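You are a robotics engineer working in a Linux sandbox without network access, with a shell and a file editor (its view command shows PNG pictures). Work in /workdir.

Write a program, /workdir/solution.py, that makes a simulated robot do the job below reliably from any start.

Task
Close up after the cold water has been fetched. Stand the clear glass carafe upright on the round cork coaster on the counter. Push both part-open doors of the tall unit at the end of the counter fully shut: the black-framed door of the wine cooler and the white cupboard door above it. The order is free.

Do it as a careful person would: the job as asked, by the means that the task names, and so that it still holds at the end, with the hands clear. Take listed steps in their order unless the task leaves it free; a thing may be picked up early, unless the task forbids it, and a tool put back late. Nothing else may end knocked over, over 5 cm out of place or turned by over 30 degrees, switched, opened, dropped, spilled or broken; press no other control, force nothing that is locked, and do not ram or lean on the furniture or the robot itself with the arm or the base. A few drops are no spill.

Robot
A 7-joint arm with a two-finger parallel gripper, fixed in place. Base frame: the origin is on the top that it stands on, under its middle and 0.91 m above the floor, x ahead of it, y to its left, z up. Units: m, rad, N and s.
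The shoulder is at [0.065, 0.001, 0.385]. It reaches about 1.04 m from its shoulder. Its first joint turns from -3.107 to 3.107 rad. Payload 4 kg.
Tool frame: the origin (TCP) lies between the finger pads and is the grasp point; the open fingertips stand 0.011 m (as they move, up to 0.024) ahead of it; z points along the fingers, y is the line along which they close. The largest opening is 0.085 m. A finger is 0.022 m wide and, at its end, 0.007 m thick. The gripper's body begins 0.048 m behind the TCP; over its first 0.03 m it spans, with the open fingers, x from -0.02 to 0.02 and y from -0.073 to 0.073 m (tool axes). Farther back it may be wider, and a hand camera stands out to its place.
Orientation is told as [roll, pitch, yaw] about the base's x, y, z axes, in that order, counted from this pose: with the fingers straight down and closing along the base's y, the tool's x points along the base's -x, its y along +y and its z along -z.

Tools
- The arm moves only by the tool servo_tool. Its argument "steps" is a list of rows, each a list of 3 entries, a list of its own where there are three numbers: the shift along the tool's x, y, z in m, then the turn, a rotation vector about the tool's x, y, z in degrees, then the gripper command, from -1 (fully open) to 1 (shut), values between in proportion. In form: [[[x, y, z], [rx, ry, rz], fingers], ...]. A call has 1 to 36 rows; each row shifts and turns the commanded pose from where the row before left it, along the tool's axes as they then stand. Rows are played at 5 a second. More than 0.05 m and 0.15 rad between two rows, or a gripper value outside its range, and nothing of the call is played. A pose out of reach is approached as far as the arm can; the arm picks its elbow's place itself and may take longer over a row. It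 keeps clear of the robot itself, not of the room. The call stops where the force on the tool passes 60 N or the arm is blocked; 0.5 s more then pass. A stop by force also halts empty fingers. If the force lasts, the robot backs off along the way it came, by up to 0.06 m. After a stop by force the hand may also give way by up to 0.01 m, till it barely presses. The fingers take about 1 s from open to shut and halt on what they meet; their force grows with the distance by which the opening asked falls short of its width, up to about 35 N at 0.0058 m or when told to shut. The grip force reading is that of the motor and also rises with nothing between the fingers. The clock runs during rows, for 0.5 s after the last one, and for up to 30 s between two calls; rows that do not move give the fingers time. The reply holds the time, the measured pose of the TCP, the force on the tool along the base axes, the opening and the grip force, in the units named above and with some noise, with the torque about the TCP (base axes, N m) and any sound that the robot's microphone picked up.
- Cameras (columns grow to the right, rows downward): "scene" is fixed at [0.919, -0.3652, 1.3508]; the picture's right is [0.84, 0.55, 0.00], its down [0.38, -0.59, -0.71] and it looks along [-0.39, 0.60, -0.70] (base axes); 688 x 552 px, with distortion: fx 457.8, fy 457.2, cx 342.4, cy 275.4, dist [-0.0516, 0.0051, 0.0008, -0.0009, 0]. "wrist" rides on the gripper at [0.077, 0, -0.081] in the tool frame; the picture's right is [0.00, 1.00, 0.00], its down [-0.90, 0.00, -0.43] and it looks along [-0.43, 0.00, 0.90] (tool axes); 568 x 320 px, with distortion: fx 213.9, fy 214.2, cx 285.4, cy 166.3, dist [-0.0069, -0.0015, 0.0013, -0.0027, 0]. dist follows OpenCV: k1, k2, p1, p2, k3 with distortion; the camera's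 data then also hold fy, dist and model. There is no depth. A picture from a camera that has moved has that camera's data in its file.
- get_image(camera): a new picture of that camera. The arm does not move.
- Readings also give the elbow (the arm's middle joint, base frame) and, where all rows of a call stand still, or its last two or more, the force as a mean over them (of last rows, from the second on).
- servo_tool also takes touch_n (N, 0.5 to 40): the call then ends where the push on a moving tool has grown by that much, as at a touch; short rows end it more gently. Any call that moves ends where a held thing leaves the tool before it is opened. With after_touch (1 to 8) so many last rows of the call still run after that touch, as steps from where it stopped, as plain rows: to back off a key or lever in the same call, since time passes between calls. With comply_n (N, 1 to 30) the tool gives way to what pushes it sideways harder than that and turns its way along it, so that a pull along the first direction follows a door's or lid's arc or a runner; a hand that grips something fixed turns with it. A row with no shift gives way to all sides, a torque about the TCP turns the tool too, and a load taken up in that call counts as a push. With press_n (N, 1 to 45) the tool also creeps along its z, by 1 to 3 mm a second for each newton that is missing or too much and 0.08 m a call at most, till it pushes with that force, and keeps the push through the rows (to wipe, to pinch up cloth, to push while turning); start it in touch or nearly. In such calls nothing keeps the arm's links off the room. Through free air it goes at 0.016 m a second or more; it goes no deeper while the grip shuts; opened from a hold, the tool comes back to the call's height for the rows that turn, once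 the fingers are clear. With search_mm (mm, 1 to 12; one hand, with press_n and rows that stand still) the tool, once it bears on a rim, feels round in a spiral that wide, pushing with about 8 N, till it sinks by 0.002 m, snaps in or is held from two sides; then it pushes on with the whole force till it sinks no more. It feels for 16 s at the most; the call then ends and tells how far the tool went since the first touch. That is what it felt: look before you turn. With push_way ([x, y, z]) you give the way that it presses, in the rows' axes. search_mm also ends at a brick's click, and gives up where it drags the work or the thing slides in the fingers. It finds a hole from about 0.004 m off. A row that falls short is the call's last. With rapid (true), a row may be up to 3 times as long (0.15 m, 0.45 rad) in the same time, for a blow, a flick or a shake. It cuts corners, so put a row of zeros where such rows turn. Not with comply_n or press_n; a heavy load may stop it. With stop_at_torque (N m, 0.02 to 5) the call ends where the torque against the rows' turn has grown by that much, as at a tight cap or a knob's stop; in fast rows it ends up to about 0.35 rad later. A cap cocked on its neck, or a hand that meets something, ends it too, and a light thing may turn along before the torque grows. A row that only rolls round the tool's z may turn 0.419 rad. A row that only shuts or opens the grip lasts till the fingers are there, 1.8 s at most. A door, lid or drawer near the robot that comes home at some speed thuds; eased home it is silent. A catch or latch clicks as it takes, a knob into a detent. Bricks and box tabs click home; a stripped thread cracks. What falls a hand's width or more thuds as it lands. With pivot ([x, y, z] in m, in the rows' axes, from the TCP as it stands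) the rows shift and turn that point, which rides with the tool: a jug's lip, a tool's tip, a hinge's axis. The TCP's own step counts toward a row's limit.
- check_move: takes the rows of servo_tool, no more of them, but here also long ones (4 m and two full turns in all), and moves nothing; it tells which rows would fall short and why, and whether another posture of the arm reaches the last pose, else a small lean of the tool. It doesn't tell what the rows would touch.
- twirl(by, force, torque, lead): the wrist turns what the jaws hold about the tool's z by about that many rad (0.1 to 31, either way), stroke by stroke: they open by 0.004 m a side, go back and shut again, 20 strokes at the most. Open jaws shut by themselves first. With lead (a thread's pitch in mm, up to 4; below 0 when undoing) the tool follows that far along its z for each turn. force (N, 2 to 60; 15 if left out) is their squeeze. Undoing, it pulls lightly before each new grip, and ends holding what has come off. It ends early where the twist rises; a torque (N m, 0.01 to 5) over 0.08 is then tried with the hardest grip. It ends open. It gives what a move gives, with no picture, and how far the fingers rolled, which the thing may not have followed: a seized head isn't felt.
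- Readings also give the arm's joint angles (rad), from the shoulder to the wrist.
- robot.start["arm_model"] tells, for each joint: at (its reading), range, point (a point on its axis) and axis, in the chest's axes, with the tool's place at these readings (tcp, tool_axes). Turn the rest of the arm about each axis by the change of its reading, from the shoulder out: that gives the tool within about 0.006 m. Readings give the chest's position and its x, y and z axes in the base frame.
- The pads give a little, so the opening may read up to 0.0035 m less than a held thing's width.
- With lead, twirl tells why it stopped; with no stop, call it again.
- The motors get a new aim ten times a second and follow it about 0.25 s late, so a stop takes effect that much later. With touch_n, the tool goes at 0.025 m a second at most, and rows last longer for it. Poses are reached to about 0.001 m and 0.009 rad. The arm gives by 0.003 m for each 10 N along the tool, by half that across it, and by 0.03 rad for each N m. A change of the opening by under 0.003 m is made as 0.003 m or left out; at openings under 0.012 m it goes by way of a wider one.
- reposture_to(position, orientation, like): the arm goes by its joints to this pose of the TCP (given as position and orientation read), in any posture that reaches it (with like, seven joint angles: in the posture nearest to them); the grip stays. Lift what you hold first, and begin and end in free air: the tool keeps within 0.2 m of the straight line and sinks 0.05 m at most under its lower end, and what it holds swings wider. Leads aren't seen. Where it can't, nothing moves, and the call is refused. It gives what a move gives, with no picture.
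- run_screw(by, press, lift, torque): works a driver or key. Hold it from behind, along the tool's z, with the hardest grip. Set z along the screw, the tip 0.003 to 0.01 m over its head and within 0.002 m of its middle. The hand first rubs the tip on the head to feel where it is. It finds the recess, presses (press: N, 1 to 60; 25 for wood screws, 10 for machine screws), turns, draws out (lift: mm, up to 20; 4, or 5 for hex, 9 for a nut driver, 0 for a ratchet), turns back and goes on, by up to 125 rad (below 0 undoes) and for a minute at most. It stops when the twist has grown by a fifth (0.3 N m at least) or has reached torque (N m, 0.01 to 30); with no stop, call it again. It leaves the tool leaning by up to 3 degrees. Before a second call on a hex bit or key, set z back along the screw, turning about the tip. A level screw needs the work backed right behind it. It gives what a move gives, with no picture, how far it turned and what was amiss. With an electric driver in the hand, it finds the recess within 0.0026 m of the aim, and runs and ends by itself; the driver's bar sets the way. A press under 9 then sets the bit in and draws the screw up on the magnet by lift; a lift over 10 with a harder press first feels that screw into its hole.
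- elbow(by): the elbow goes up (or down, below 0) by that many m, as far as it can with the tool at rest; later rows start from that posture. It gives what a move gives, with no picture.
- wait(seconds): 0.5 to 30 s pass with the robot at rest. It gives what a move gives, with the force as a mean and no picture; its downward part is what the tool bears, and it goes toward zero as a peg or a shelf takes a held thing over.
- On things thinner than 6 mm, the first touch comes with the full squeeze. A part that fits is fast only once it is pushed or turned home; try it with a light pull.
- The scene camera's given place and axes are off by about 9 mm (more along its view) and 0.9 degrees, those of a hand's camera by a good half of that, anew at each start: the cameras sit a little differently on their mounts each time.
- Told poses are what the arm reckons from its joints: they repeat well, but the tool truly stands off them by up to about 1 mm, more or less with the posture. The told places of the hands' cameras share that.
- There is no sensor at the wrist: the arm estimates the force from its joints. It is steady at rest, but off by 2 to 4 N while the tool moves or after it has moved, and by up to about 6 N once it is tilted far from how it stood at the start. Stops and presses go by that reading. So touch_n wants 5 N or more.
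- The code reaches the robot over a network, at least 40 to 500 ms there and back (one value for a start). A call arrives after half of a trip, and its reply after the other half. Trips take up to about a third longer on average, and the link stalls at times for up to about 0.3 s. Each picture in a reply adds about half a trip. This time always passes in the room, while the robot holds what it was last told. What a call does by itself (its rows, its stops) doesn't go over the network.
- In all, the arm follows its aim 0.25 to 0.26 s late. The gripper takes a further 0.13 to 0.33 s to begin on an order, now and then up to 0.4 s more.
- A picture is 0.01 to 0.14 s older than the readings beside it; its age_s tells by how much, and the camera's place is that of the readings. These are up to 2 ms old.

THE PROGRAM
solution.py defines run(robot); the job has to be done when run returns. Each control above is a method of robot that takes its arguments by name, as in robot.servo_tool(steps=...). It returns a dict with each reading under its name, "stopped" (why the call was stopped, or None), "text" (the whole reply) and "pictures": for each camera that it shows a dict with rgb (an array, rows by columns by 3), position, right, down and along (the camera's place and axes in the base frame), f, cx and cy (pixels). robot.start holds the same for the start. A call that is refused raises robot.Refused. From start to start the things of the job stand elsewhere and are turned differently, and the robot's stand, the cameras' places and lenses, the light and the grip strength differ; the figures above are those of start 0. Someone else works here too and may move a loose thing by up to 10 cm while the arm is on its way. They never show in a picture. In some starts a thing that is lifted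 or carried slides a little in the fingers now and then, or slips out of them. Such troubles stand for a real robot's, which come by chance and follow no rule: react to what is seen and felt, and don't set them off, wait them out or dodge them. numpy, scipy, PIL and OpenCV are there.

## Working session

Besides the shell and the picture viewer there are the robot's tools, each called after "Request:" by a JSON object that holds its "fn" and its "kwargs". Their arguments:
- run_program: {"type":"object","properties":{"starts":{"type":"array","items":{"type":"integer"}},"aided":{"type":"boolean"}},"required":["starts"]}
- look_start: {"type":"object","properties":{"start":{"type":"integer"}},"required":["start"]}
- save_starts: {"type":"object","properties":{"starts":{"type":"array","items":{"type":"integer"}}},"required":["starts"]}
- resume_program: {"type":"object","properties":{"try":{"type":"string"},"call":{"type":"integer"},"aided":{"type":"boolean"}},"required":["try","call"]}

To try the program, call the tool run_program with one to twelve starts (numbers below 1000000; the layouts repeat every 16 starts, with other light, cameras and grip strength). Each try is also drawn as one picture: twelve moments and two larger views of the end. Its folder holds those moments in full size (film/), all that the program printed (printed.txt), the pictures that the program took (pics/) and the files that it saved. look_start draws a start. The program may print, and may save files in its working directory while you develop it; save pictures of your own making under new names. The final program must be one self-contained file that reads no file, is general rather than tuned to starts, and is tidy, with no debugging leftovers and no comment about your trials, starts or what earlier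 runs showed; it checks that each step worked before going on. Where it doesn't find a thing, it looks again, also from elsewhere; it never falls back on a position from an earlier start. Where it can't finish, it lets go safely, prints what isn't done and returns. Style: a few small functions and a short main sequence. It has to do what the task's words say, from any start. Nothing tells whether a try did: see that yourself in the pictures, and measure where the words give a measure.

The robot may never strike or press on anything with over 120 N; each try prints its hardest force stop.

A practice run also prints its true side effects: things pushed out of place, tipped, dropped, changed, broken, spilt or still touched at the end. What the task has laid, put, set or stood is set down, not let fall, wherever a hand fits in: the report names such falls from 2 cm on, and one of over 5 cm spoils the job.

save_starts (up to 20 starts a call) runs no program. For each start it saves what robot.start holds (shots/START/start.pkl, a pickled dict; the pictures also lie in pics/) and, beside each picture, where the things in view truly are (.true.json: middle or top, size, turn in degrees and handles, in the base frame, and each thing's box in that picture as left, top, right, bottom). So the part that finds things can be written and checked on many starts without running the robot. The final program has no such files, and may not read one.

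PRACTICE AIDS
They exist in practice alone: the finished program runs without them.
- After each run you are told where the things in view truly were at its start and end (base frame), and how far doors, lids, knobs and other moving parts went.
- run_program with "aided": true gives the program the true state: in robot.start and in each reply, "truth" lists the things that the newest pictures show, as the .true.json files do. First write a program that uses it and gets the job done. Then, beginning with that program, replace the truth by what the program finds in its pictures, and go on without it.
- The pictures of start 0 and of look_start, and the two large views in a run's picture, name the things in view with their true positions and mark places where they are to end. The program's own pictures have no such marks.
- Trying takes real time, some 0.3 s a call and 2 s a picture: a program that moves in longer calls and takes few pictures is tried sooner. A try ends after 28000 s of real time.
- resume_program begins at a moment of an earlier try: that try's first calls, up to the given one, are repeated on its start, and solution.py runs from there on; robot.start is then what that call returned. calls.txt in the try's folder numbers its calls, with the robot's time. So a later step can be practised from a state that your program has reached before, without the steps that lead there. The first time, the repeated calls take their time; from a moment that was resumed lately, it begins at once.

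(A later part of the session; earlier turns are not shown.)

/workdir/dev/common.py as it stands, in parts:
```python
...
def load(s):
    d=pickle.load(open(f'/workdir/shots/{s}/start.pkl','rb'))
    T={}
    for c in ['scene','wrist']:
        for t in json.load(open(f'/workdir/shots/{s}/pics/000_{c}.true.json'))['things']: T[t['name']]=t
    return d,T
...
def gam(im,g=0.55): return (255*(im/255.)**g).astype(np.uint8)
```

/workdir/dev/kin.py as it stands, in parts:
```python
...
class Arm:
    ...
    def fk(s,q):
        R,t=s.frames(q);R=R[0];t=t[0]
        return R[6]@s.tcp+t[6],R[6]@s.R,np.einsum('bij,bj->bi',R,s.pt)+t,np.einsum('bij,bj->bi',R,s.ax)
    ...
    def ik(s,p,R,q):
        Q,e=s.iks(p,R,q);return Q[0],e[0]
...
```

Request:
{"fn": "run_program", "kwargs": {"starts": [2,5,6,7,12], "aided": true}}

```text
start 2: the program ran to its end; ended at 78 s after 30 calls; force stops 0; side effects: none; picture: runs/003_start2/film.png
truly, at the start (base frame, m): soda carafe middle [0.037, 0.45, 0.093], turned 125.0 degrees; cork coaster middle [0.255, 0.222, 0.004], turned 42.0 degrees; high cupboard door middle [0.731, 0.382, 1.025], turned to 25.0 degrees (shut 0.0, open 100.0); wine cooler door middle [0.775, 0.358, -0.079], turned to 35.0 degrees (shut 0.0, open 105.0)
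truly, at the end (base frame, m): soda carafe middle [0.037, 0.45, 0.093], turned 125.0 degrees; cork coaster middle [0.255, 0.222, 0.004], turned 42.0 degrees; high cupboard door middle [0.731, 0.382, 1.025], turned to 25.0 degrees (shut 0.0, open 100.0); wine cooler door middle [0.775, 0.358, -0.079], turned to 35.0 degrees (shut 0.0, open 105.0); wine glass middle [0.406, 0.361, 0.826], turned 57.0 degrees; wine glass middle [0.342, 0.424, 0.826], turned 35.0 degrees; wine glass middle [0.405, 0.488, 0.826], turned 37.0 degrees; wine glass middle [0.276, 0.488, 0.826], turned 51.0 degrees
truly, parts that move: high cupboard door turns from 0 (shut) to 100 (open) degrees: 25 at the start, 25 to 25 on the way, 25 at the end; wine cooler door turns from 0 (shut) to 105 (open) degrees: 35 at the start, 35 to 35 on the way, 35 at the end
 -0.66] off [-0.03  0.   -0.02 -0.   -0.01 -0.    0.01] 14.6 dball 0.003 None [-1.8, -0.3, -1.0]
asked [ 0.65 -0.01 -0.24  1.94  0.5   1.36 -1.47] off [ 0.11 -0.01  0.11  0.    0.    0.   -0.  ] 17.8 dball 0.001 None [0.6, -0.3, 0.1]
asked [ 0.46  0.09 -0.68  1.9   0.42  1.35 -1.87] off [ 0.07 -0.    0.07  0.   -0.01 -0.    0.  ] 19.8 dball 0.002 None [-0.5, -1.2, 1.7]
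asked [ 0.17  0.2  -1.22  1.85  0.33  1.33 -2.28] off [ 0.01 -0.01  0.02  0.   -0.01 -0.01  0.02] 21.9 dball 0.004 None [0.4, 0.1, 0.5]
view 0.09675995102934512 46
asked [-0.21  0.56 -1.84  2.11  0.61  1.27 -1.85] off [-0.03 -0.05  0.02 -0.   -0.04 -0.04  0.07] 24.6 dball 0.022 None [0.4, 0.1, -0.2]
asked [-0.6   0.93 -2.48  2.37  0.9   1.22 -1.45] off [-0.01  0.   -0.    0.   -0.   -0.    0.01] 27.1 dball 0.002 None [-1.3, -0.4, -1.0]
view 0.05668353823690845 4
asked [-0.28  0.14 -1.68  2.33  0.56  0.5  -1.64] off [-0.03 -0.01 -0.02  0.   -0.02 -0.01  0.03] 30.4 dball 0.005 None [-0.2, 0.8, -2.5]
view 0.025284276624507284 24
asked [-0.51  0.49 -1.68  2.34  0.66  0.64 -0.89] off [-0.01 -0.02  0.01 -0.   -0.04 -0.02  0.04] 33.8 dball 0.008 None [-0.3, -0.4, -1.9]
asked [-0.71  0.85 -1.67  2.34  0.78  0.79 -0.17] off [-0.   -0.02  0.02  0.   -0.03 -0.02  0.03] 36.7 dball 0.007 None [-0.5, 0.4, -2.2]
asked [-0.91  1.21 -1.65  2.34  0.9   0.94  0.55] off [ 0.    0.02 -0.02  0.    0.02  0.02 -0.02] 39.4 dball 0.009 None [-1.2, 0.1, -1.5]
view 0.10535772259852177 51
asked [-1.07  1.42 -1.24  1.8   0.06  1.14  0.41] off [ 0.   -0.02  0.03 -0.   -0.03 -0.    0.03] 43.2 dball 0.008 None [-2.5, -1.1, -5.3]
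view 0.13437173774038846 113
asked [-1.28  1.64 -2.02  1.89  0.02  0.37  0.74] off [-0.01 -0.82  0.97 -0.   -1.47  0.89  1.12] 48.7 dball 0.321 None [-2.6, 1.3, -5.6]
view 0.14258866456181196 70
asked [-1.41  0.95 -1.59  1.99 -0.85  0.73  2.02] off [-0.   -0.04  0.04  0.   -0.07  0.05  0.06] 51.6 dball 0.014 None [-2.9, 0.7, -3.7]
asked [-1.54  1.08 -2.13  2.09 -0.24  0.2   2.19] off [-0.08 -0.11  0.08  0.   -0.6   0.1   0.56] 54.4 dball 0.038 None [-3.0, 0.8, -3.5]
view 0.05863354125133282 2
asked [-1.2   1.11 -2.12  1.71 -0.69  0.84  2.03] off [-0.16 -0.25  0.26 -0.   -0.39  0.31  0.27] 58.0 dball 0.09 None [-2.6, 0.8, -5.5]
asked [-0.79  1.24 -2.19  1.32 -0.54  1.37  1.31] off [-0.16 -0.35  0.56 -0.   -0.54  0.39  0.33] 60.7 dball 0.13 None [-1.5, -1.5, -4.2]
asked [-0.37  1.38 -2.26  0.94 -0.4   1.91  0.59] off [-0.09 -0.14  0.38 -0.    2.85 -3.95 -2.94] 77.8 dball 0.063 None [-0.6, -1.8, -4.1]

start 5: the program ran to its end; ended at 121 s after 42 calls; force stops 0; side effects: none; picture: runs/003_start5/film.png
truly, at the start (base frame, m): soda carafe middle [-0.176, 0.41, 0.093], turned -117.0 degrees; cork coaster middle [0.024, 0.26, 0.004], turned -65.0 degrees; high cupboard door middle [0.247, 0.787, 1.025], turned to 25.0 degrees (shut 0.0, open 100.0); wine cooler door middle [0.295, 0.801, -0.079], turned to 35.0 degrees (shut 0.0, open 105.0)
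truly, at the end (base frame, m): soda carafe middle [-0.176, 0.41, 0.093], turned -117.0 degrees; cork coaster middle [0.024, 0.26, 0.004], turned -65.0 degrees; high cupboard door middle [0.247, 0.787, 1.025], turned to 25.0 degrees (shut 0.0, open 100.0); wine cooler door middle [0.295, 0.801, -0.079], turned to 35.0 degrees (shut 0.0, open 105.0); wine glass middle [0.032, 0.542, 0.826], turned 102.0 degrees; wine glass middle [-0.058, 0.541, 0.826], turned 80.0 degrees; wine glass middle [0.032, 0.63, 0.826], turned 91.0 degrees; wine glass middle [-0.059, 0.631, 0.826], turned 82.0 degrees; wine glass middle [-0.149, 0.54, 0.826], turned 96.0 degrees
truly, parts that move: high cupboard door turns from 0 (shut) to 100 (open) degrees: 25 at the start, 25 to 25 on the way, 25 at the end; wine cooler door turns from 0 (shut) to 105 (open) degrees: 35 at the start, 35 to 35 on the way, 35 at the end
] off [ 0.01 -0.01 -0.01  0.    0.01  0.01 -0.01] 53.6 dball 0.003 None [0.7, -2.0, -0.5]
asked [-2.71 -1.31  0.8   1.53  0.5   1.74  0.1 ] off [-0.12  0.13  0.2   0.01 -0.16 -0.09  0.21] 55.4 dball 0.054 None [2.1, 0.4, 0.6]
asked [-2.61 -1.26  0.47  1.47  0.7   1.41 -0.11] off [-0.03  0.02  0.04  0.   -0.04 -0.03  0.03] 57.6 dball 0.012 None [3.2, 0.5, -1.6]
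asked [-2.4  -1.34 -0.07  1.41  1.05  1.18 -0.53] off [ 0.  0. -0. -0.  0.  0.  0.] 59.9 dball 0.001 None [2.3, 2.5, -3.5]
asked [-2.33 -1.22 -0.64  1.51  1.32  0.42 -0.92] off [ 0.37  0.83 -1.13 -0.01  0.98  1.18  0.28] 65.0 dball 0.252 None [-0.8, 5.4, -0.1]
asked [-2.27 -1.11 -1.21  1.62  1.58 -0.35 -1.3 ] off [ 0.01  0.01 -0.02 -0.    0.03  0.03 -0.02] 71.3 dball 0.005 None [-2.8, 4.5, 3.1]
asked [-2.2  -0.99 -1.78  1.73  1.84 -1.12 -1.69] off [ 0.01 -0.02  0.02 -0.   -0.01 -0.02  0.  ] 74.5 dball 0.007 None [1.2, 2.1, 0.5]
asked [-2.14 -0.88 -2.35  1.83  2.11 -1.88 -2.08] off [-0.08  0.06 -0.15  0.    0.04  0.1  -0.06] 77.1 dball 0.028 None [2.9, 0.6, -1.9]
view 0.12486348255548103 80
asked [-2.37 -1.13 -1.9   1.86  2.01 -1.02 -1.71] off [ 0.01 -0.03  0.03 -0.   -0.02 -0.04  0.01] 80.6 dball 0.01 None [0.4, 0.7, -0.2]
asked [-2.51 -1.43 -1.3   1.89  1.88 -0.25 -1.29] off [ 0.02  0.11 -0.11 -0.    0.37  0.12 -0.31] 84.1 dball 0.046 None [-0.3, 3.0, 2.8]
asked [-2.65 -1.74 -0.7   1.91  1.74  0.51 -0.87] off [ 0.29  0.58 -0.7  -0.01  0.23  0.86  0.28] 89.2 dball 0.246 None [1.2, 6.5, 1.6]
asked [-2.8  -2.04 -0.1   1.94  1.61  1.28 -0.45] off [ 2.44  2.79 -0.85 -0.02 -0.06 -2.56 -0.73] 100.7 dball 0.522 None [0.7, 2.3, -3.4]
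view 0.13632291945982794 50
asked [-0.62  0.69 -1.41  2.01  1.59 -0.95 -0.52] off [-0.   -0.   -0.   -0.    0.    0.   -0.01] 103.9 dball 0.001 None [1.3, 1.9, -2.1]
asked [-0.89  0.63 -1.86  2.1   1.64 -0.61  0.15] off [ 0.    0.01 -0.01  0.   -0.    0.02  0.01] 106.6 dball 0.003 None [-0.3, -0.2, -3.8]
view 0.11765555191438766 2
rrt 18 3
asked [-1.74  0.22 -1.54  1.52  1.6   0.19  0.04] off [ 0.   -0.02  0.02 -0.01 -0.08 -0.02  0.06] 111.7 dball 0.007 None [-3.0, 4.3, 1.4]
asked [-2.58 -0.2  -1.21  0.93  1.57  0.98 -0.07] off [ 0.01  0.   -0.    0.    0.01  0.   -0.01] 115.0 dball 0.001 None [2.1, 4.9, 1.2]
asked [-2.55 -0.82 -0.39  0.88  0.82  1.46  0.14] off [ 0.01 -0.   -0.    0.    0.01  0.   -0.01] 118.0 dball 0.002 None [3.3, 2.9, 0.7]
asked [-2.53 -1.44  0.43  0.82  0.06  1.94  0.35] off [ 0.01 -0.   -0.04 -0.    0.03  0.   -0.02] 120.9 dball 0.005 None [2.4, 2.8, 0.1]

start 6: the program ran to its end; ended at 85 s after 29 calls; force stops 0; side effects: none; picture: runs/003_start6/film.png
truly, at the start (base frame, m): soda carafe middle [0.456, -0.083, 0.093], turned -46.0 degrees; cork coaster middle [0.209, -0.262, 0.004], turned 137.0 degrees; high cupboard door middle [0.382, -0.731, 1.025], turned to 25.0 degrees (shut 0.0, open 100.0); wine cooler door middle [0.358, -0.775, -0.079], turned to 35.0 degrees (shut 0.0, open 105.0); red wine bottle middle [0.446, -0.345, 0.412], turned -41.0 degrees; wine glass middle [0.361, 0.014, 0.392], turned -45.0 degrees; wine glass middle [0.301, 0.074, 0.392], turned -45.0 degrees; wine glass middle [0.361, 0.014, 0.682], turned -45.0 degrees; wine glass middle [0.428, 0.081, 0.392], turned -45.0 degrees; white wine bottle middle [0.516, -0.414, 0.412], turned -35.0 degrees; white wine bottle middle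 [0.58, -0.346, 0.412], turned -39.0 degrees; wine glass middle [0.301, 0.074, 0.682], turned -45.0 degrees; wine glass middle [0.24, 0.134, 0.392], turned -45.0 degrees; wine glass middle [0.368, 0.141, 0.392], turned -45.0 degrees; wine glass middle [0.428, 0.081, 0.682], turned -45.0 degrees; wine glass middle [0.424, -0.342, 0.826], turned -55.0 degrees
truly, at the end (base frame, m): soda carafe middle [0.456, -0.083, 0.093], turned -46.0 degrees; cork coaster middle [0.209, -0.262, 0.004], turned 137.0 degrees; high cupboard door middle [0.382, -0.731, 1.025], turned to 25.0 degrees (shut 0.0, open 100.0); wine cooler door middle [0.358, -0.775, -0.079], turned to 35.0 degrees (shut 0.0, open 105.0); wine glass middle [0.361, -0.406, 0.826], turned -33.0 degrees; wine glass middle [0.423, -0.468, 0.826], turned -44.0 degrees; wine glass middle [0.424, -0.342, 0.826], turned -55.0 degrees; snaps glass middle [0.473, -0.536, 0.766], turned -41.0 degrees; wine glass middle [0.488, -0.405, 0.826], turned -53.0 degrees; snaps glass middle [0.516, -0.496, 0.766], turned -52.0 degrees; snaps glass middle [0.515, -0.58, 0.766], turned -52.0 degrees
truly, parts that move: high cupboard door turns from 0 (shut) to 100 (open) degrees: 25 at the start, 25 to 25 on the way, 25 at the end; wine cooler door turns from 0 (shut) to 105 (open) degrees: 35 at the start, 35 to 35 on the way, 35 at the end
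    0.04 -0.   -0.05] 15.3 dball 0.012 None [-0.4, -1.3, 1.0]
asked [ 0.83 -0.88  2.19  1.35 -0.09  1.81  2.15] off [ 0.02  0.02  0.04 -0.   -0.02  0.    0.03] 19.3 dball 0.009 None [0.4, 1.1, 1.3]
view 0.054000000000000055 61
asked [ 0.58 -0.65  1.78  1.5  -0.03  1.67  1.18] off [-0.01 -0.03 -0.05 -0.    0.03 -0.   -0.04] 24.4 dball 0.011 None [1.2, -1.9, -0.3]
asked [ 0.32 -0.44  1.32  1.65  0.04  1.53  0.19] off [-0.01  0.   -0.    0.   -0.   -0.    0.  ] 28.2 dball 0.001 None [1.0, -2.7, 0.0]
asked [ 0.05 -0.23  0.86  1.8   0.11  1.38 -0.81] off [-0.04  0.01 -0.03  0.   -0.01 -0.    0.02] 32.1 dball 0.004 None [0.4, 0.0, 0.9]
asked [-0.21 -0.02  0.41  1.95  0.18  1.24 -1.8 ] off [ 0.1 -0.   0.1  0.   0.  -0.  -0. ] 36.0 dball 0.001 None [3.4, -2.2, -0.1]
view 0.10342243081229566 34
asked [ 0.13 -0.47  0.62  2.15  0.41  1.15 -1.28] off [-0.05  0.02 -0.02 -0.   -0.03 -0.01  0.04] 39.5 dball 0.01 None [1.6, -2.7, -0.7]
asked [ 0.38 -0.92  0.74  2.34  0.64  1.05 -0.75] off [-0.04  0.02  0.01  0.   -0.03 -0.03  0.05] 42.2 dball 0.013 None [1.5, -2.5, 0.6]
view 0.065795143138358 7
rrt 5 4
asked [-0.29 -0.15  0.68  2.32  0.45  1.33 -0.51] off [-0.02 -0.   -0.02  0.   -0.   -0.    0.01] 46.8 dball 0.002 None [2.0, -1.1, -0.5]
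asked [-1.09  0.07 -0.17  2.3   0.3   0.97 -0.13] off [ 0.11 -0.    0.11  0.   -0.01 -0.    0.01] 49.9 dball 0.003 None [0.3, -3.0, -2.9]
asked [-1.87  0.29 -0.99  2.27  0.16  0.61  0.25] off [ 0.03 -0.01  0.04 -0.   -0.03  0.    0.03] 53.1 dball 0.005 None [1.3, -1.6, -1.5]
asked [-2.47  0.7  -1.56  2.42  0.17  0.4   0.54] off [ 0.    0.    0.   -0.   -0.01  0.    0.01] 55.8 dball 0.001 None [0.4, -1.8, 0.4]
view 0.025284276624507118 31
asked [-2.58  0.95 -1.31  2.13  0.5   0.88  1.25] off [ 0.   -0.    0.01 -0.   -0.01 -0.    0.01] 59.8 dball 0.002 None [0.5, -0.7, 0.5]
view 0.10535772259852139 36
asked [-2.4   1.39 -0.79  1.33 -0.32  1.64  1.28] off [ 0.01 -0.01  0.02  0.   -0.01  0.01  0.01] 64.0 dball 0.003 None [0.6, -0.8, 2.4]
view 0.13437173774038844 82
asked [-2.7   1.41 -1.57  1.28 -0.63  1.12  1.74] off [ 0.02 -0.17  0.28 -0.   -0.29  0.16  0.16] 67.7 dball 0.069 None [0.3, -1.2, 3.1]
view 0.13940886901877636 65
asked [-2.75  1.33 -1.81  1.58  0.01  0.93  1.57] off [-0.02 -0.34  0.45  0.   -0.62  0.15  0.51] 70.4 dball 0.132 None [-0.3, -1.2, 3.4]
asked [-2.82  1.42 -2.34  1.88  0.95  0.58  1.25] off [ 0.24 -1.22  1.92  0.01  0.61 -2.12 -1.2 ] 83.2 dball 0.364 None [0.1, -2.4, 1.0]
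no view [ 0.03516025 -0.45957655  0.8       ]

start 7: the program ran to its end; ended at 86 s after 33 calls; force stops 0; side effects: none; picture: runs/003_start7/film.png
truly, at the start (base frame, m): soda carafe middle [0.043, 0.453, 0.093], turned -58.0 degrees; cork coaster middle [0.149, 0.301, 0.004], turned 32.0 degrees; high cupboard door middle [0.695, 0.346, 1.025], turned to 25.0 degrees (shut 0.0, open 100.0); wine cooler door middle [0.74, 0.322, -0.079], turned to 35.0 degrees (shut 0.0, open 105.0)
truly, at the end (base frame, m): soda carafe middle [0.043, 0.453, 0.093], turned -58.0 degrees; cork coaster middle [0.149, 0.301, 0.004], turned 32.0 degrees; high cupboard door middle [0.695, 0.346, 1.025], turned to 25.0 degrees (shut 0.0, open 100.0); wine cooler door middle [0.74, 0.322, -0.079], turned to 35.0 degrees (shut 0.0, open 105.0); wine glass middle [0.37, 0.325, 0.826], turned 57.0 degrees; wine glass middle [0.306, 0.389, 0.826], turned 35.0 degrees; wine glass middle [0.433, 0.387, 0.826], turned 46.0 degrees; wine glass middle [0.37, 0.452, 0.826], turned 37.0 degrees; wine glass middle [0.241, 0.452, 0.826], turned 51.0 degrees; snaps glass middle [0.501, 0.438, 0.766], turned 49.0 degrees; snaps glass middle [0.46, 0.48, 0.766], turned 38.0 degrees; wine glass middle [0.307, 0.515, 0.826], turned 39.0 degrees; oats box middle [0.376, 0.345, 1.111], turned 43.0 degrees; snaps glass middle [0.545, 0.48, 0.766], turned 38.0 degrees; wine glass middle [-0.049, 0.325, 0.682], turned 45.0 degrees
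truly, parts that move: high cupboard door turns from 0 (shut) to 100 (open) degrees: 25 at the start, 25 to 25 on the way, 25 at the end; wine cooler door turns from 0 (shut) to 105 (open) degrees: 35 at the start, 35 to 35 on the way, 35 at the end
-0.13  0.42  2.07  0.24  1.35 -1.71] off [-0.07  0.   -0.05  0.   -0.01 -0.    0.02] 29.3 dball 0.004 None [-2.0, -1.7, 0.9]
asked [ 0.75 -0.06 -0.29  2.13  0.16  1.35 -1.04] off [ 0.03 -0.    0.03  0.   -0.    0.    0.  ] 32.5 dball 0.001 None [0.1, -0.5, -0.9]
asked [ 0.13  0.22 -1.05  2.23  0.29  1.22 -1.02] off [ 0.03 -0.01  0.04  0.   -0.01 -0.    0.01] 35.2 dball 0.005 None [-2.6, -1.0, -0.1]
asked [-0.52  0.5  -1.85  2.33  0.42  1.09 -1.01] off [-0.02 -0.03  0.01 -0.   -0.02 -0.01  0.04] 38.3 dball 0.011 None [-2.5, -0.7, 0.6]
asked [-1.18  0.79 -2.64  2.43  0.55  0.95 -1.  ] off [-0.01  0.    0.    0.   -0.   -0.    0.01] 41.4 dball 0.002 None [-3.4, 1.9, -1.0]
view 0.044528098368656586 1
asked [-0.49  0.78 -2.35  2.43  0.84  1.11 -1.81] off [-0.04 -0.02 -0.    0.   -0.01 -0.03  0.04] 45.3 dball 0.013 None [-1.4, -1.0, 0.1]
asked [ 0.21  0.77 -2.06  2.43  1.13  1.28 -2.63] off [-0.05 -0.05  0.02 -0.01 -0.02 -0.07  0.05] 48.6 dball 0.017 None [-3.7, 0.7, 0.0]
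view 0.025284276624507062 10
rrt 2 3
asked [-0.2   0.78 -1.88  2.42  0.98  1.11 -1.58] off [-0.04 -0.04  0.02  0.   -0.02 -0.06  0.04] 54.0 dball 0.017 None [-2.1, 1.9, -0.4]
asked [-0.55  0.84 -1.74  2.42  0.85  1.   -0.58] off [-0.01 -0.03  0.02  0.   -0.01 -0.03  0.03] 57.9 dball 0.01 None [-1.1, 0.0, 0.4]
asked [-0.91  0.9  -1.59  2.42  0.72  0.9   0.41] off [ 0.   -0.02  0.01 -0.   -0.01 -0.01  0.02] 61.7 dball 0.005 None [-2.5, -0.3, 0.4]
asked [-1.09  0.96 -1.49  2.43  0.64  0.75  0.95] off [-0.   -0.01  0.   -0.   -0.01 -0.    0.01] 64.2 dball 0.003 None [-2.2, -0.2, 0.4]
view 0.10535772259852177 52
asked [-1.2   1.45 -1.27  1.86  0.13  1.2   0.38] off [-0.    0.01 -0.01 -0.    0.01  0.   -0.01] 67.7 dball 0.004 None [-1.4, 1.3, 0.4]
view 0.13437173774038835 115
asked [-1.39  1.65 -2.04  1.91  0.    0.46  0.71] off [-0.06 -0.76  0.88 -0.01 -1.32  0.77  1.08] 73.6 dball 0.304 None [-1.5, 4.1, -1.6]
view 0.14258866456181205 62
asked [-1.57  1.   -1.67  2.   -0.8   0.79  2.  ] off [-0.01 -0.02  0.01 -0.   -0.02  0.02  0.02] 76.8 dball 0.007 None [-2.1, 2.3, -1.8]
asked [-1.7   1.12 -2.18  2.1  -0.29  0.34  2.22] off [ 0.01  0.01 -0.01 -0.    0.05 -0.   -0.04] 79.5 dball 0.003 None [0.2, 4.7, -1.0]
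view 0.11881220886766376 4
asked [-1.1   1.27 -2.24  1.61 -0.31  1.07  1.4 ] off [-0.25 -0.55  0.68 -0.01 -0.76  0.56  0.61] 84.9 dball 0.195 None [-0.1, 3.7, -0.8]
refused [-0.50503422  1.408334   -2.29402353  1.11191677 -0.38640212  1.80701822
  0.62100826] it found no way there; nothing moved

start 12: the program ran to its end; ended at 44 s after 17 calls; force stops 0; side effects: none; picture: runs/003_start12/film.png
truly, at the start (base frame, m): soda carafe middle [-0.14, 0.257, 0.093], turned -13.0 degrees; cork coaster middle [0.102, 0.209, 0.004], turned -141.0 degrees; high cupboard door middle [0.247, 0.737, 1.025], turned to 25.0 degrees (shut 0.0, open 100.0); wine cooler door middle [0.295, 0.751, -0.079], turned to 35.0 degrees (shut 0.0, open 105.0)
truly, at the end (base frame, m): soda carafe middle [-0.14, 0.257, 0.093], turned -13.0 degrees; cork coaster middle [0.102, 0.209, 0.004], turned -141.0 degrees; high cupboard door middle [0.247, 0.737, 1.025], turned to 25.0 degrees (shut 0.0, open 100.0); wine cooler door middle [0.295, 0.751, -0.079], turned to 35.0 degrees (shut 0.0, open 105.0); wine glass middle [0.032, 0.492, 0.826], turned 102.0 degrees; wine glass middle [-0.058, 0.491, 0.826], turned 80.0 degrees; wine glass middle [0.032, 0.58, 0.826], turned 91.0 degrees; wine glass middle [-0.059, 0.581, 0.826], turned 82.0 degrees; snaps glass middle [0.045, 0.664, 0.766], turned 94.0 degrees; snaps glass middle [-0.014, 0.665, 0.766], turned 83.0 degrees; oats box middle [0.022, 0.51, 1.111], turned 88.0 degrees; wine glass middle [-0.148, 0.581, 0.826], turned 84.0 degrees; snaps glass middle [-0.075, 0.663, 0.766], turned 96.0 degrees; snaps glass middle [0.046, 0.725, 0.766], turned 83.0 degrees; wine glass middle [-0.265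, 0.195, 0.682], turned 90.0 degrees
truly, parts that move: high cupboard door turns from 0 (shut) to 100 (open) degrees: 25 at the start, 25 to 25 on the way, 25 at the end; wine cooler door turns from 0 (shut) to 105 (open) degrees: 35 at the start, 35 to 35 on the way, 35 at the end
view 0.10058769014153206 65
asked [-2.19 -0.8  -0.77  1.6  -0.18  1.77 -1.68] off [ 0.01  0.01 -0.01  0.    0.01 -0.   -0.01] 3.3 dball 0.003 None [0.9, -0.4, -0.2]
asked [-2.44 -1.11 -0.29  1.63  0.1   1.83 -0.88] off [ 0.33  0.13 -0.24 -0.01  0.17  0.08 -0.44] 5.6 dball 0.117 None [0.8, -2.5, 0.6]
asked [-2.68 -1.43  0.19  1.66  0.38  1.89 -0.09] off [ 2.41  2.28 -2.16 -0.03 -0.58 -0.11  1.3 ] 16.4 dball 0.309 None [0.5, 0.0, 0.1]
refused [-2.92857031 -1.7414447   0.66919665  1.68573022  0.66090063  1.94192596
  0.70842633] it found no way there; nothing moved
no view [0.02 0.28 0.48]
no view [0.02 0.28 0.48]
no view [-0.05  0.32  0.4 ]
view 0.0237575784727647 15
asked [ 0.54  1.18 -1.44  1.86  0.68  1.44  1.98] off [-0.   -0.01  0.01  0.   -0.01 -0.01  0.01] 21.0 dball 0.004 None [0.3, -1.8, 1.8]
view 0.10535772259852193 41
refused [ 1.23404385e-01  1.77275195e+00 -1.20798450e+00  1.24832919e+00
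 -3.56192716e-04  1.76270664e+00  1.95537319e+00] it found no way there; nothing moved
view 0.13437173774038857 81
asked [ 0.27  1.06 -1.21  1.8  -0.02  1.48  2.1 ] off [-0.    0.01 -0.01  0.    0.01 -0.   -0.01] 25.1 dball 0.003 None [1.4, -0.6, -0.4]
asked [-0.    0.95 -1.    1.75 -0.71  1.54  2.2 ] off [-0.01  0.01 -0.02 -0.    0.01 -0.01 -0.01] 28.2 dball 0.003 None [-0.5, -1.3, -0.7]
asked [-0.27  0.84 -0.79  1.7  -1.4   1.59  2.3 ] off [-0.01  0.   -0.01  0.    0.   -0.01 -0.  ] 31.2 dball 0.002 None [-0.4, 2.0, -1.3]
view 0.1425886645618118 49
asked [-0.53  0.96 -1.49  1.92 -0.81  0.88  2.22] off [-0.    0.01 -0.01 -0.    0.02 -0.01 -0.02] 34.9 dball 0.003 None [2.6, -0.7, 0.9]
asked [-0.79  1.07 -2.18  2.13 -0.22  0.18  2.14] off [ 0.    0.   -0.   -0.    0.02  0.   -0.02] 37.8 dball 0.001 None [1.8, 1.1, -1.3]
view 0.12394554264905312 4
asked [-0.21  1.23 -2.27  1.57 -0.2   0.99  1.37] off [-0.28 -0.6   0.75 -0.01 -0.92  0.59  0.69] 43.4 dball 0.203 None [2.0, -0.4, -1.1]
refused [ 0.37425885  1.3932615  -2.35781714  1.01376978 -0.19576022  1.80713872
  0.61946913] it found no way there; nothing moved
```

```bash
cd /workdir/dev; cat > e.py <<'E'
from common import *; from kin import *
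import re,glob
d,T=load(0); arm=Arm(d)
rows=[]
for f in sorted(glob.glob('../runs/003_*/printed.txt')):
    prev=None
    for l in open(f):
        m=re.match(r'asked \[(.*?)\] off \[(.*?)\] (\S+) dball (\S+)',l)
        if m:
            q=np.array(m[1].split(),float);o=np.array(m[2].split(),float)
            def feat(q):
                p,R,P,A=arm.fk(q); u=P[5]-P[1];u/=np.linalg.norm(u); e=P[3]-P[1]; e-=u*(e@u); up=np.array([0,0,1])-u*u[2]
                return np.degrees(np.arctan2(np.cross(up,e)@u,up@e)),P[3][2],P[5][2],p[2]
            a=feat(q);b=feat(q+o); pv=feat(prev)[0] if prev is not None else np.nan
            mn=feat(arm.ik(*arm.fk(q)[:2],prev)[0])[0] if prev is not None else np.nan
            rows.append((float(m[4]),f[-14:-12],q,a,b,pv,mn)); prev=q+o
rows.sort(key=lambda r:-r[0])
for r in rows[:26]+[r for r in rows[26:] if abs(r[3][0])>72]:
    print('%.3f'%r[0],r[1],r[2],'swivel %.0f -> %.0f prev %.0f minnorm %.0f | elbow z %.2f -> %.2f wrist %.2f tcp %.2f'%(r[3][0],r[4][0],r[5],r[6],r[3][1],r[4][1],r[3][2],r[3][3]))
print(len(rows))
E
python3 e.py
```

```text
0.522 t5 [-2.8  -2.04 -0.1   1.94  1.61  1.28 -0.45] swivel -174 -> 36 prev -80 minnorm -127 | elbow z 0.19 -> 0.70 wrist 0.50 tcp 0.62
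0.364 t6 [-2.82  1.42 -2.34  1.88  0.95  0.58  1.25] swivel 121 -> 6 prev 61 minnorm 86 | elbow z 0.45 -> 0.80 wrist 0.65 tcp 0.67
0.321 t2 [-1.28  1.64 -2.02  1.89  0.02  0.37  0.74] swivel 113 -> 42 prev 69 minnorm 107 | elbow z 0.36 -> 0.68 wrist 0.50 tcp 0.62
0.309 12 [-2.68 -1.43  0.19  1.66  0.38  1.89 -0.09] swivel 166 -> 76 prev -117 minnorm -173 | elbow z 0.45 -> 0.67 wrist 0.75 tcp 0.57
0.304 t7 [-1.39  1.65 -2.04  1.91  0.    0.46  0.71] swivel 114 -> 48 prev 74 minnorm 110 | elbow z 0.36 -> 0.65 wrist 0.50 tcp 0.62
0.252 t5 [-2.33 -1.22 -0.64  1.51  1.32  0.42 -0.92] swivel -125 -> -33 prev -173 minnorm -136 | elbow z 0.53 -> 0.77 wrist 0.77 tcp 1.04
0.246 t5 [-2.65 -1.74 -0.7   1.91  1.74  0.51 -0.87] swivel -135 -> -80 prev -86 minnorm -166 | elbow z 0.31 -> 0.55 wrist 0.55 tcp 0.85
0.203 12 [-0.21  1.23 -2.27  1.57 -0.2   0.99  1.37] swivel 113 -> 49 prev 91 minnorm 92 | elbow z 0.53 -> 0.73 wrist 0.73 tcp 0.78
0.195 t7 [-1.1   1.27 -2.24  1.61 -0.31  1.07  1.4 ] swivel 112 -> 55 prev 96 minnorm 92 | elbow z 0.51 -> 0.71 wrist 0.70 tcp 0.77
0.132 t6 [-2.75  1.33 -1.81  1.58  0.01  0.93  1.57] swivel 93 -> 61 prev 67 minnorm 55 | elbow z 0.49 -> 0.62 wrist 0.57 tcp 0.55
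0.130 t2 [-0.79  1.24 -2.19  1.32 -0.54  1.37  1.31] swivel 112 -> 70 prev 71 minnorm 76 | elbow z 0.53 -> 0.65 wrist 0.72 tcp 0.84
0.129 t5 [-2.38 -1.1  -0.23  1.57  0.12  1.83 -0.85] swivel -152 -> -120 prev -91 minnorm -111 | elbow z 0.57 -> 0.62 wrist 0.85 tcp 0.65
0.117 12 [-2.44 -1.11 -0.29  1.63  0.1   1.83 -0.88] swivel -146 -> -117 prev -87 minnorm -104 | elbow z 0.57 -> 0.62 wrist 0.83 tcp 0.62
0.090 t2 [-1.2   1.11 -2.12  1.71 -0.69  0.84  2.03] swivel 97 -> 71 prev 80 minnorm 78 | elbow z 0.58 -> 0.66 wrist 0.71 tcp 0.81
0.069 t6 [-2.7   1.41 -1.57  1.28 -0.63  1.12  1.74] swivel 86 -> 67 prev 45 minnorm 69 | elbow z 0.46 -> 0.53 wrist 0.48 tcp 0.61
0.063 t2 [-0.37  1.38 -2.26  0.94 -0.4   1.91  0.59] swivel 124 -> 99 prev 70 minnorm 103 | elbow z 0.47 -> 0.53 wrist 0.67 tcp 0.75
0.054 t5 [-2.71 -1.31  0.8   1.53  0.5   1.74  0.1 ] swivel 120 -> 104 prev 104 minnorm 102 | elbow z 0.50 -> 0.55 wrist 0.72 tcp 0.52
0.046 t5 [-2.51 -1.43 -1.3   1.89  1.88 -0.25 -1.29] swivel -95 -> -86 prev -62 minnorm -86 | elbow z 0.44 -> 0.48 wrist 0.50 tcp 0.48
0.038 t2 [-1.54  1.08 -2.13  2.09 -0.24  0.2   2.19] swivel 90 -> 80 prev 61 minnorm 78 | elbow z 0.59 -> 0.63 wrist 0.65 tcp 0.67
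0.037 t5 [-2.12 -0.85  1.28  1.78  0.84  1.8  -2.94] swivel 69 -> 58 prev 97 minnorm 50 | elbow z 0.67 -> 0.70 wrist 0.69 tcp 0.39
0.037 t7 [ 2.78 -0.3   1.2   2.01  0.39  1.38 -2.5 ] swivel 24 -> 16 prev 16 minnorm 7 | elbow z 0.79 -> 0.80 wrist 0.69 tcp 0.39
0.031 t7 [ 2.48 -0.29  1.23  1.98  0.3   1.48 -1.69] swivel 23 -> 16 prev 23 minnorm 7 | elbow z 0.79 -> 0.80 wrist 0.70 tcp 0.40
0.028 t5 [-2.14 -0.88 -2.35  1.83  2.11 -1.88 -2.08] swivel -34 -> -26 prev -61 minnorm -43 | elbow z 0.65 -> 0.67 wrist 0.43 tcp 0.28
0.024 t7 [ 2.27 -0.36  1.26  1.95  0.24  1.59 -0.97] swivel 29 -> 23 prev 36 minnorm 14 | elbow z 0.78 -> 0.79 wrist 0.71 tcp 0.41
0.022 t2 [-0.21  0.56 -1.84  2.11  0.61  1.27 -1.85] swivel 44 -> 40 prev 13 minnorm 7 | elbow z 0.74 -> 0.76 wrist 0.65 tcp 0.34
0.020 t7 [ 2.19 -0.77  2.01  1.73 -0.11  1.61  2.12] swivel 42 -> 47 prev nan minnorm nan | elbow z 0.69 -> 0.68 wrist 0.57 tcp 0.39
0.013 t6 [ 0.38 -0.92  0.74  2.34  0.64  1.05 -0.75] swivel 84 -> 81 prev 30 minnorm 78 | elbow z 0.64 -> 0.65 wrist 0.65 tcp 0.38
0.012 t5 [-2.61 -1.26  0.47  1.47  0.7   1.41 -0.11] swivel 142 -> 138 prev 104 minnorm 112 | elbow z 0.52 -> 0.52 wrist 0.79 tcp 0.70
0.009 t2 [-0.91  1.21 -1.65  2.34  0.9   0.94  0.55] swivel 78 -> 80 prev 58 minnorm 82 | elbow z 0.54 -> 0.53 wrist 0.48 tcp 0.22
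0.008 t5 [-2.35 -1.02  0.88  1.61  0.69  1.44 -2.41] swivel 100 -> 97 prev 139 minnorm 87 | elbow z 0.61 -> 0.62 wrist 0.78 tcp 0.54
0.005 t5 [-2.27 -1.11 -1.21  1.62  1.58 -0.35 -1.3 ] swivel -88 -> -87 prev -33 minnorm -23 | elbow z 0.57 -> 0.57 wrist 0.65 tcp 0.65
0.005 t5 [-2.53 -1.44  0.43  0.82  0.06  1.94  0.35] swivel 154 -> 157 prev -142 minnorm -169 | elbow z 0.44 -> 0.44 wrist 0.68 tcp 0.74
0.004 t5 [-2.14 -0.81 -0.72  1.57 -0.18  1.78 -1.67] swivel -93 -> -91 prev nan minnorm nan | elbow z 0.67 -> 0.67 wrist 0.84 tcp 0.57
0.004 t7 [-1.2   1.45 -1.27  1.86  0.13  1.2   0.38] swivel 73 -> 74 prev 61 minnorm 59 | elbow z 0.44 -> 0.44 wrist 0.35 tcp 0.27
0.003 12 [-2.19 -0.8  -0.77  1.6  -0.18  1.77 -1.68] swivel -88 -> -87 prev nan minnorm nan | elbow z 0.67 -> 0.68 wrist 0.83 tcp 0.56
0.003 t5 [-2.81 -0.83  0.26  0.91  0.28  0.44 -1.88] swivel 157 -> 159 prev -162 minnorm 165 | elbow z 0.67 -> 0.67 wrist 0.98 tcp 1.23
0.003 t5 [-2.47 -1.17  0.4   1.38  0.63  0.93 -1.91] swivel 146 -> 145 prev 159 minnorm 134 | elbow z 0.55 -> 0.55 wrist 0.84 tcp 0.91
0.003 t5 [-2.56 -1.18  0.47  1.43  0.56  1.08 -1.89] swivel 140 -> 139 prev 145 minnorm 142 | elbow z 0.55 -> 0.55 wrist 0.82 tcp 0.83
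0.003 t5 [-2.78 -1.29  1.43  1.53  0.66  1.75  1.23] swivel 87 -> 88 prev 73 minnorm 62 | elbow z 0.51 -> 0.50 wrist 0.56 tcp 0.31
0.003 t5 [-2.75 -1.3   1.11  1.53  0.59  1.75  0.66] swivel 103 -> 104 prev 88 minnorm 85 | elbow z 0.50 -> 0.50 wrist 0.65 tcp 0.41
0.003 t7 [-1.7   1.12 -2.18  2.1  -0.29  0.34  2.22] swivel 95 -> 96 prev 68 minnorm 84 | elbow z 0.57 -> 0.57 wrist 0.65 tcp 0.67
0.002 t2 [-0.6   0.93 -2.48  2.37  0.9   1.22 -1.45] swivel 89 -> 89 prev 40 minnorm 88 | elbow z 0.64 -> 0.64 wrist 0.65 tcp 0.38
0.002 t5 [-2.57 -1.23  1.68  1.74  0.72  1.53  2.  ] swivel 73 -> 73 prev 62 minnorm 71 | elbow z 0.53 -> 0.53 wrist 0.49 tcp 0.22
0.002 t5 [-2.55 -0.82 -0.39  0.88  0.82  1.46  0.14] swivel -142 -> -142 prev -33 minnorm -110 | elbow z 0.67 -> 0.67 wrist 0.97 tcp 1.04
0.001 12 [-0.79  1.07 -2.18  2.13 -0.22  0.18  2.14] swivel 91 -> 91 prev 63 minnorm 79 | elbow z 0.59 -> 0.59 wrist 0.65 tcp 0.67
0.001 t5 [-2.41 -0.9  -0.13  1.24  0.3   1.18 -1.6 ] swivel -162 -> -162 prev -120 minnorm -142 | elbow z 0.65 -> 0.65 wrist 0.94 tcp 0.97
0.001 t5 [-2.4  -1.34 -0.07  1.41  1.05  1.18 -0.53] swivel -173 -> -173 prev 138 minnorm 158 | elbow z 0.48 -> 0.48 wrist 0.79 tcp 0.92
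106
```

```bash
cd /workdir/dev; cat > f.py <<'E'
from common import *
ims=[]
for s in (2,5):
    st,log=pickle.load(open(f'../runs/003_start{s}/log.pkl','rb'))
    ims+=[gam(r['pictures']['wrist']['rgb'][:,:,::-1],.7) for r in log if 'wrist' in r['pictures']]
ims+=[ims[0]*0]*3
cv2.imwrite('z.png',np.vstack([np.hstack(ims[i*3:i*3+3]) for i in range((len(ims)-1)//3)]))
E
python3 f.py
```

```text
(no output)
```

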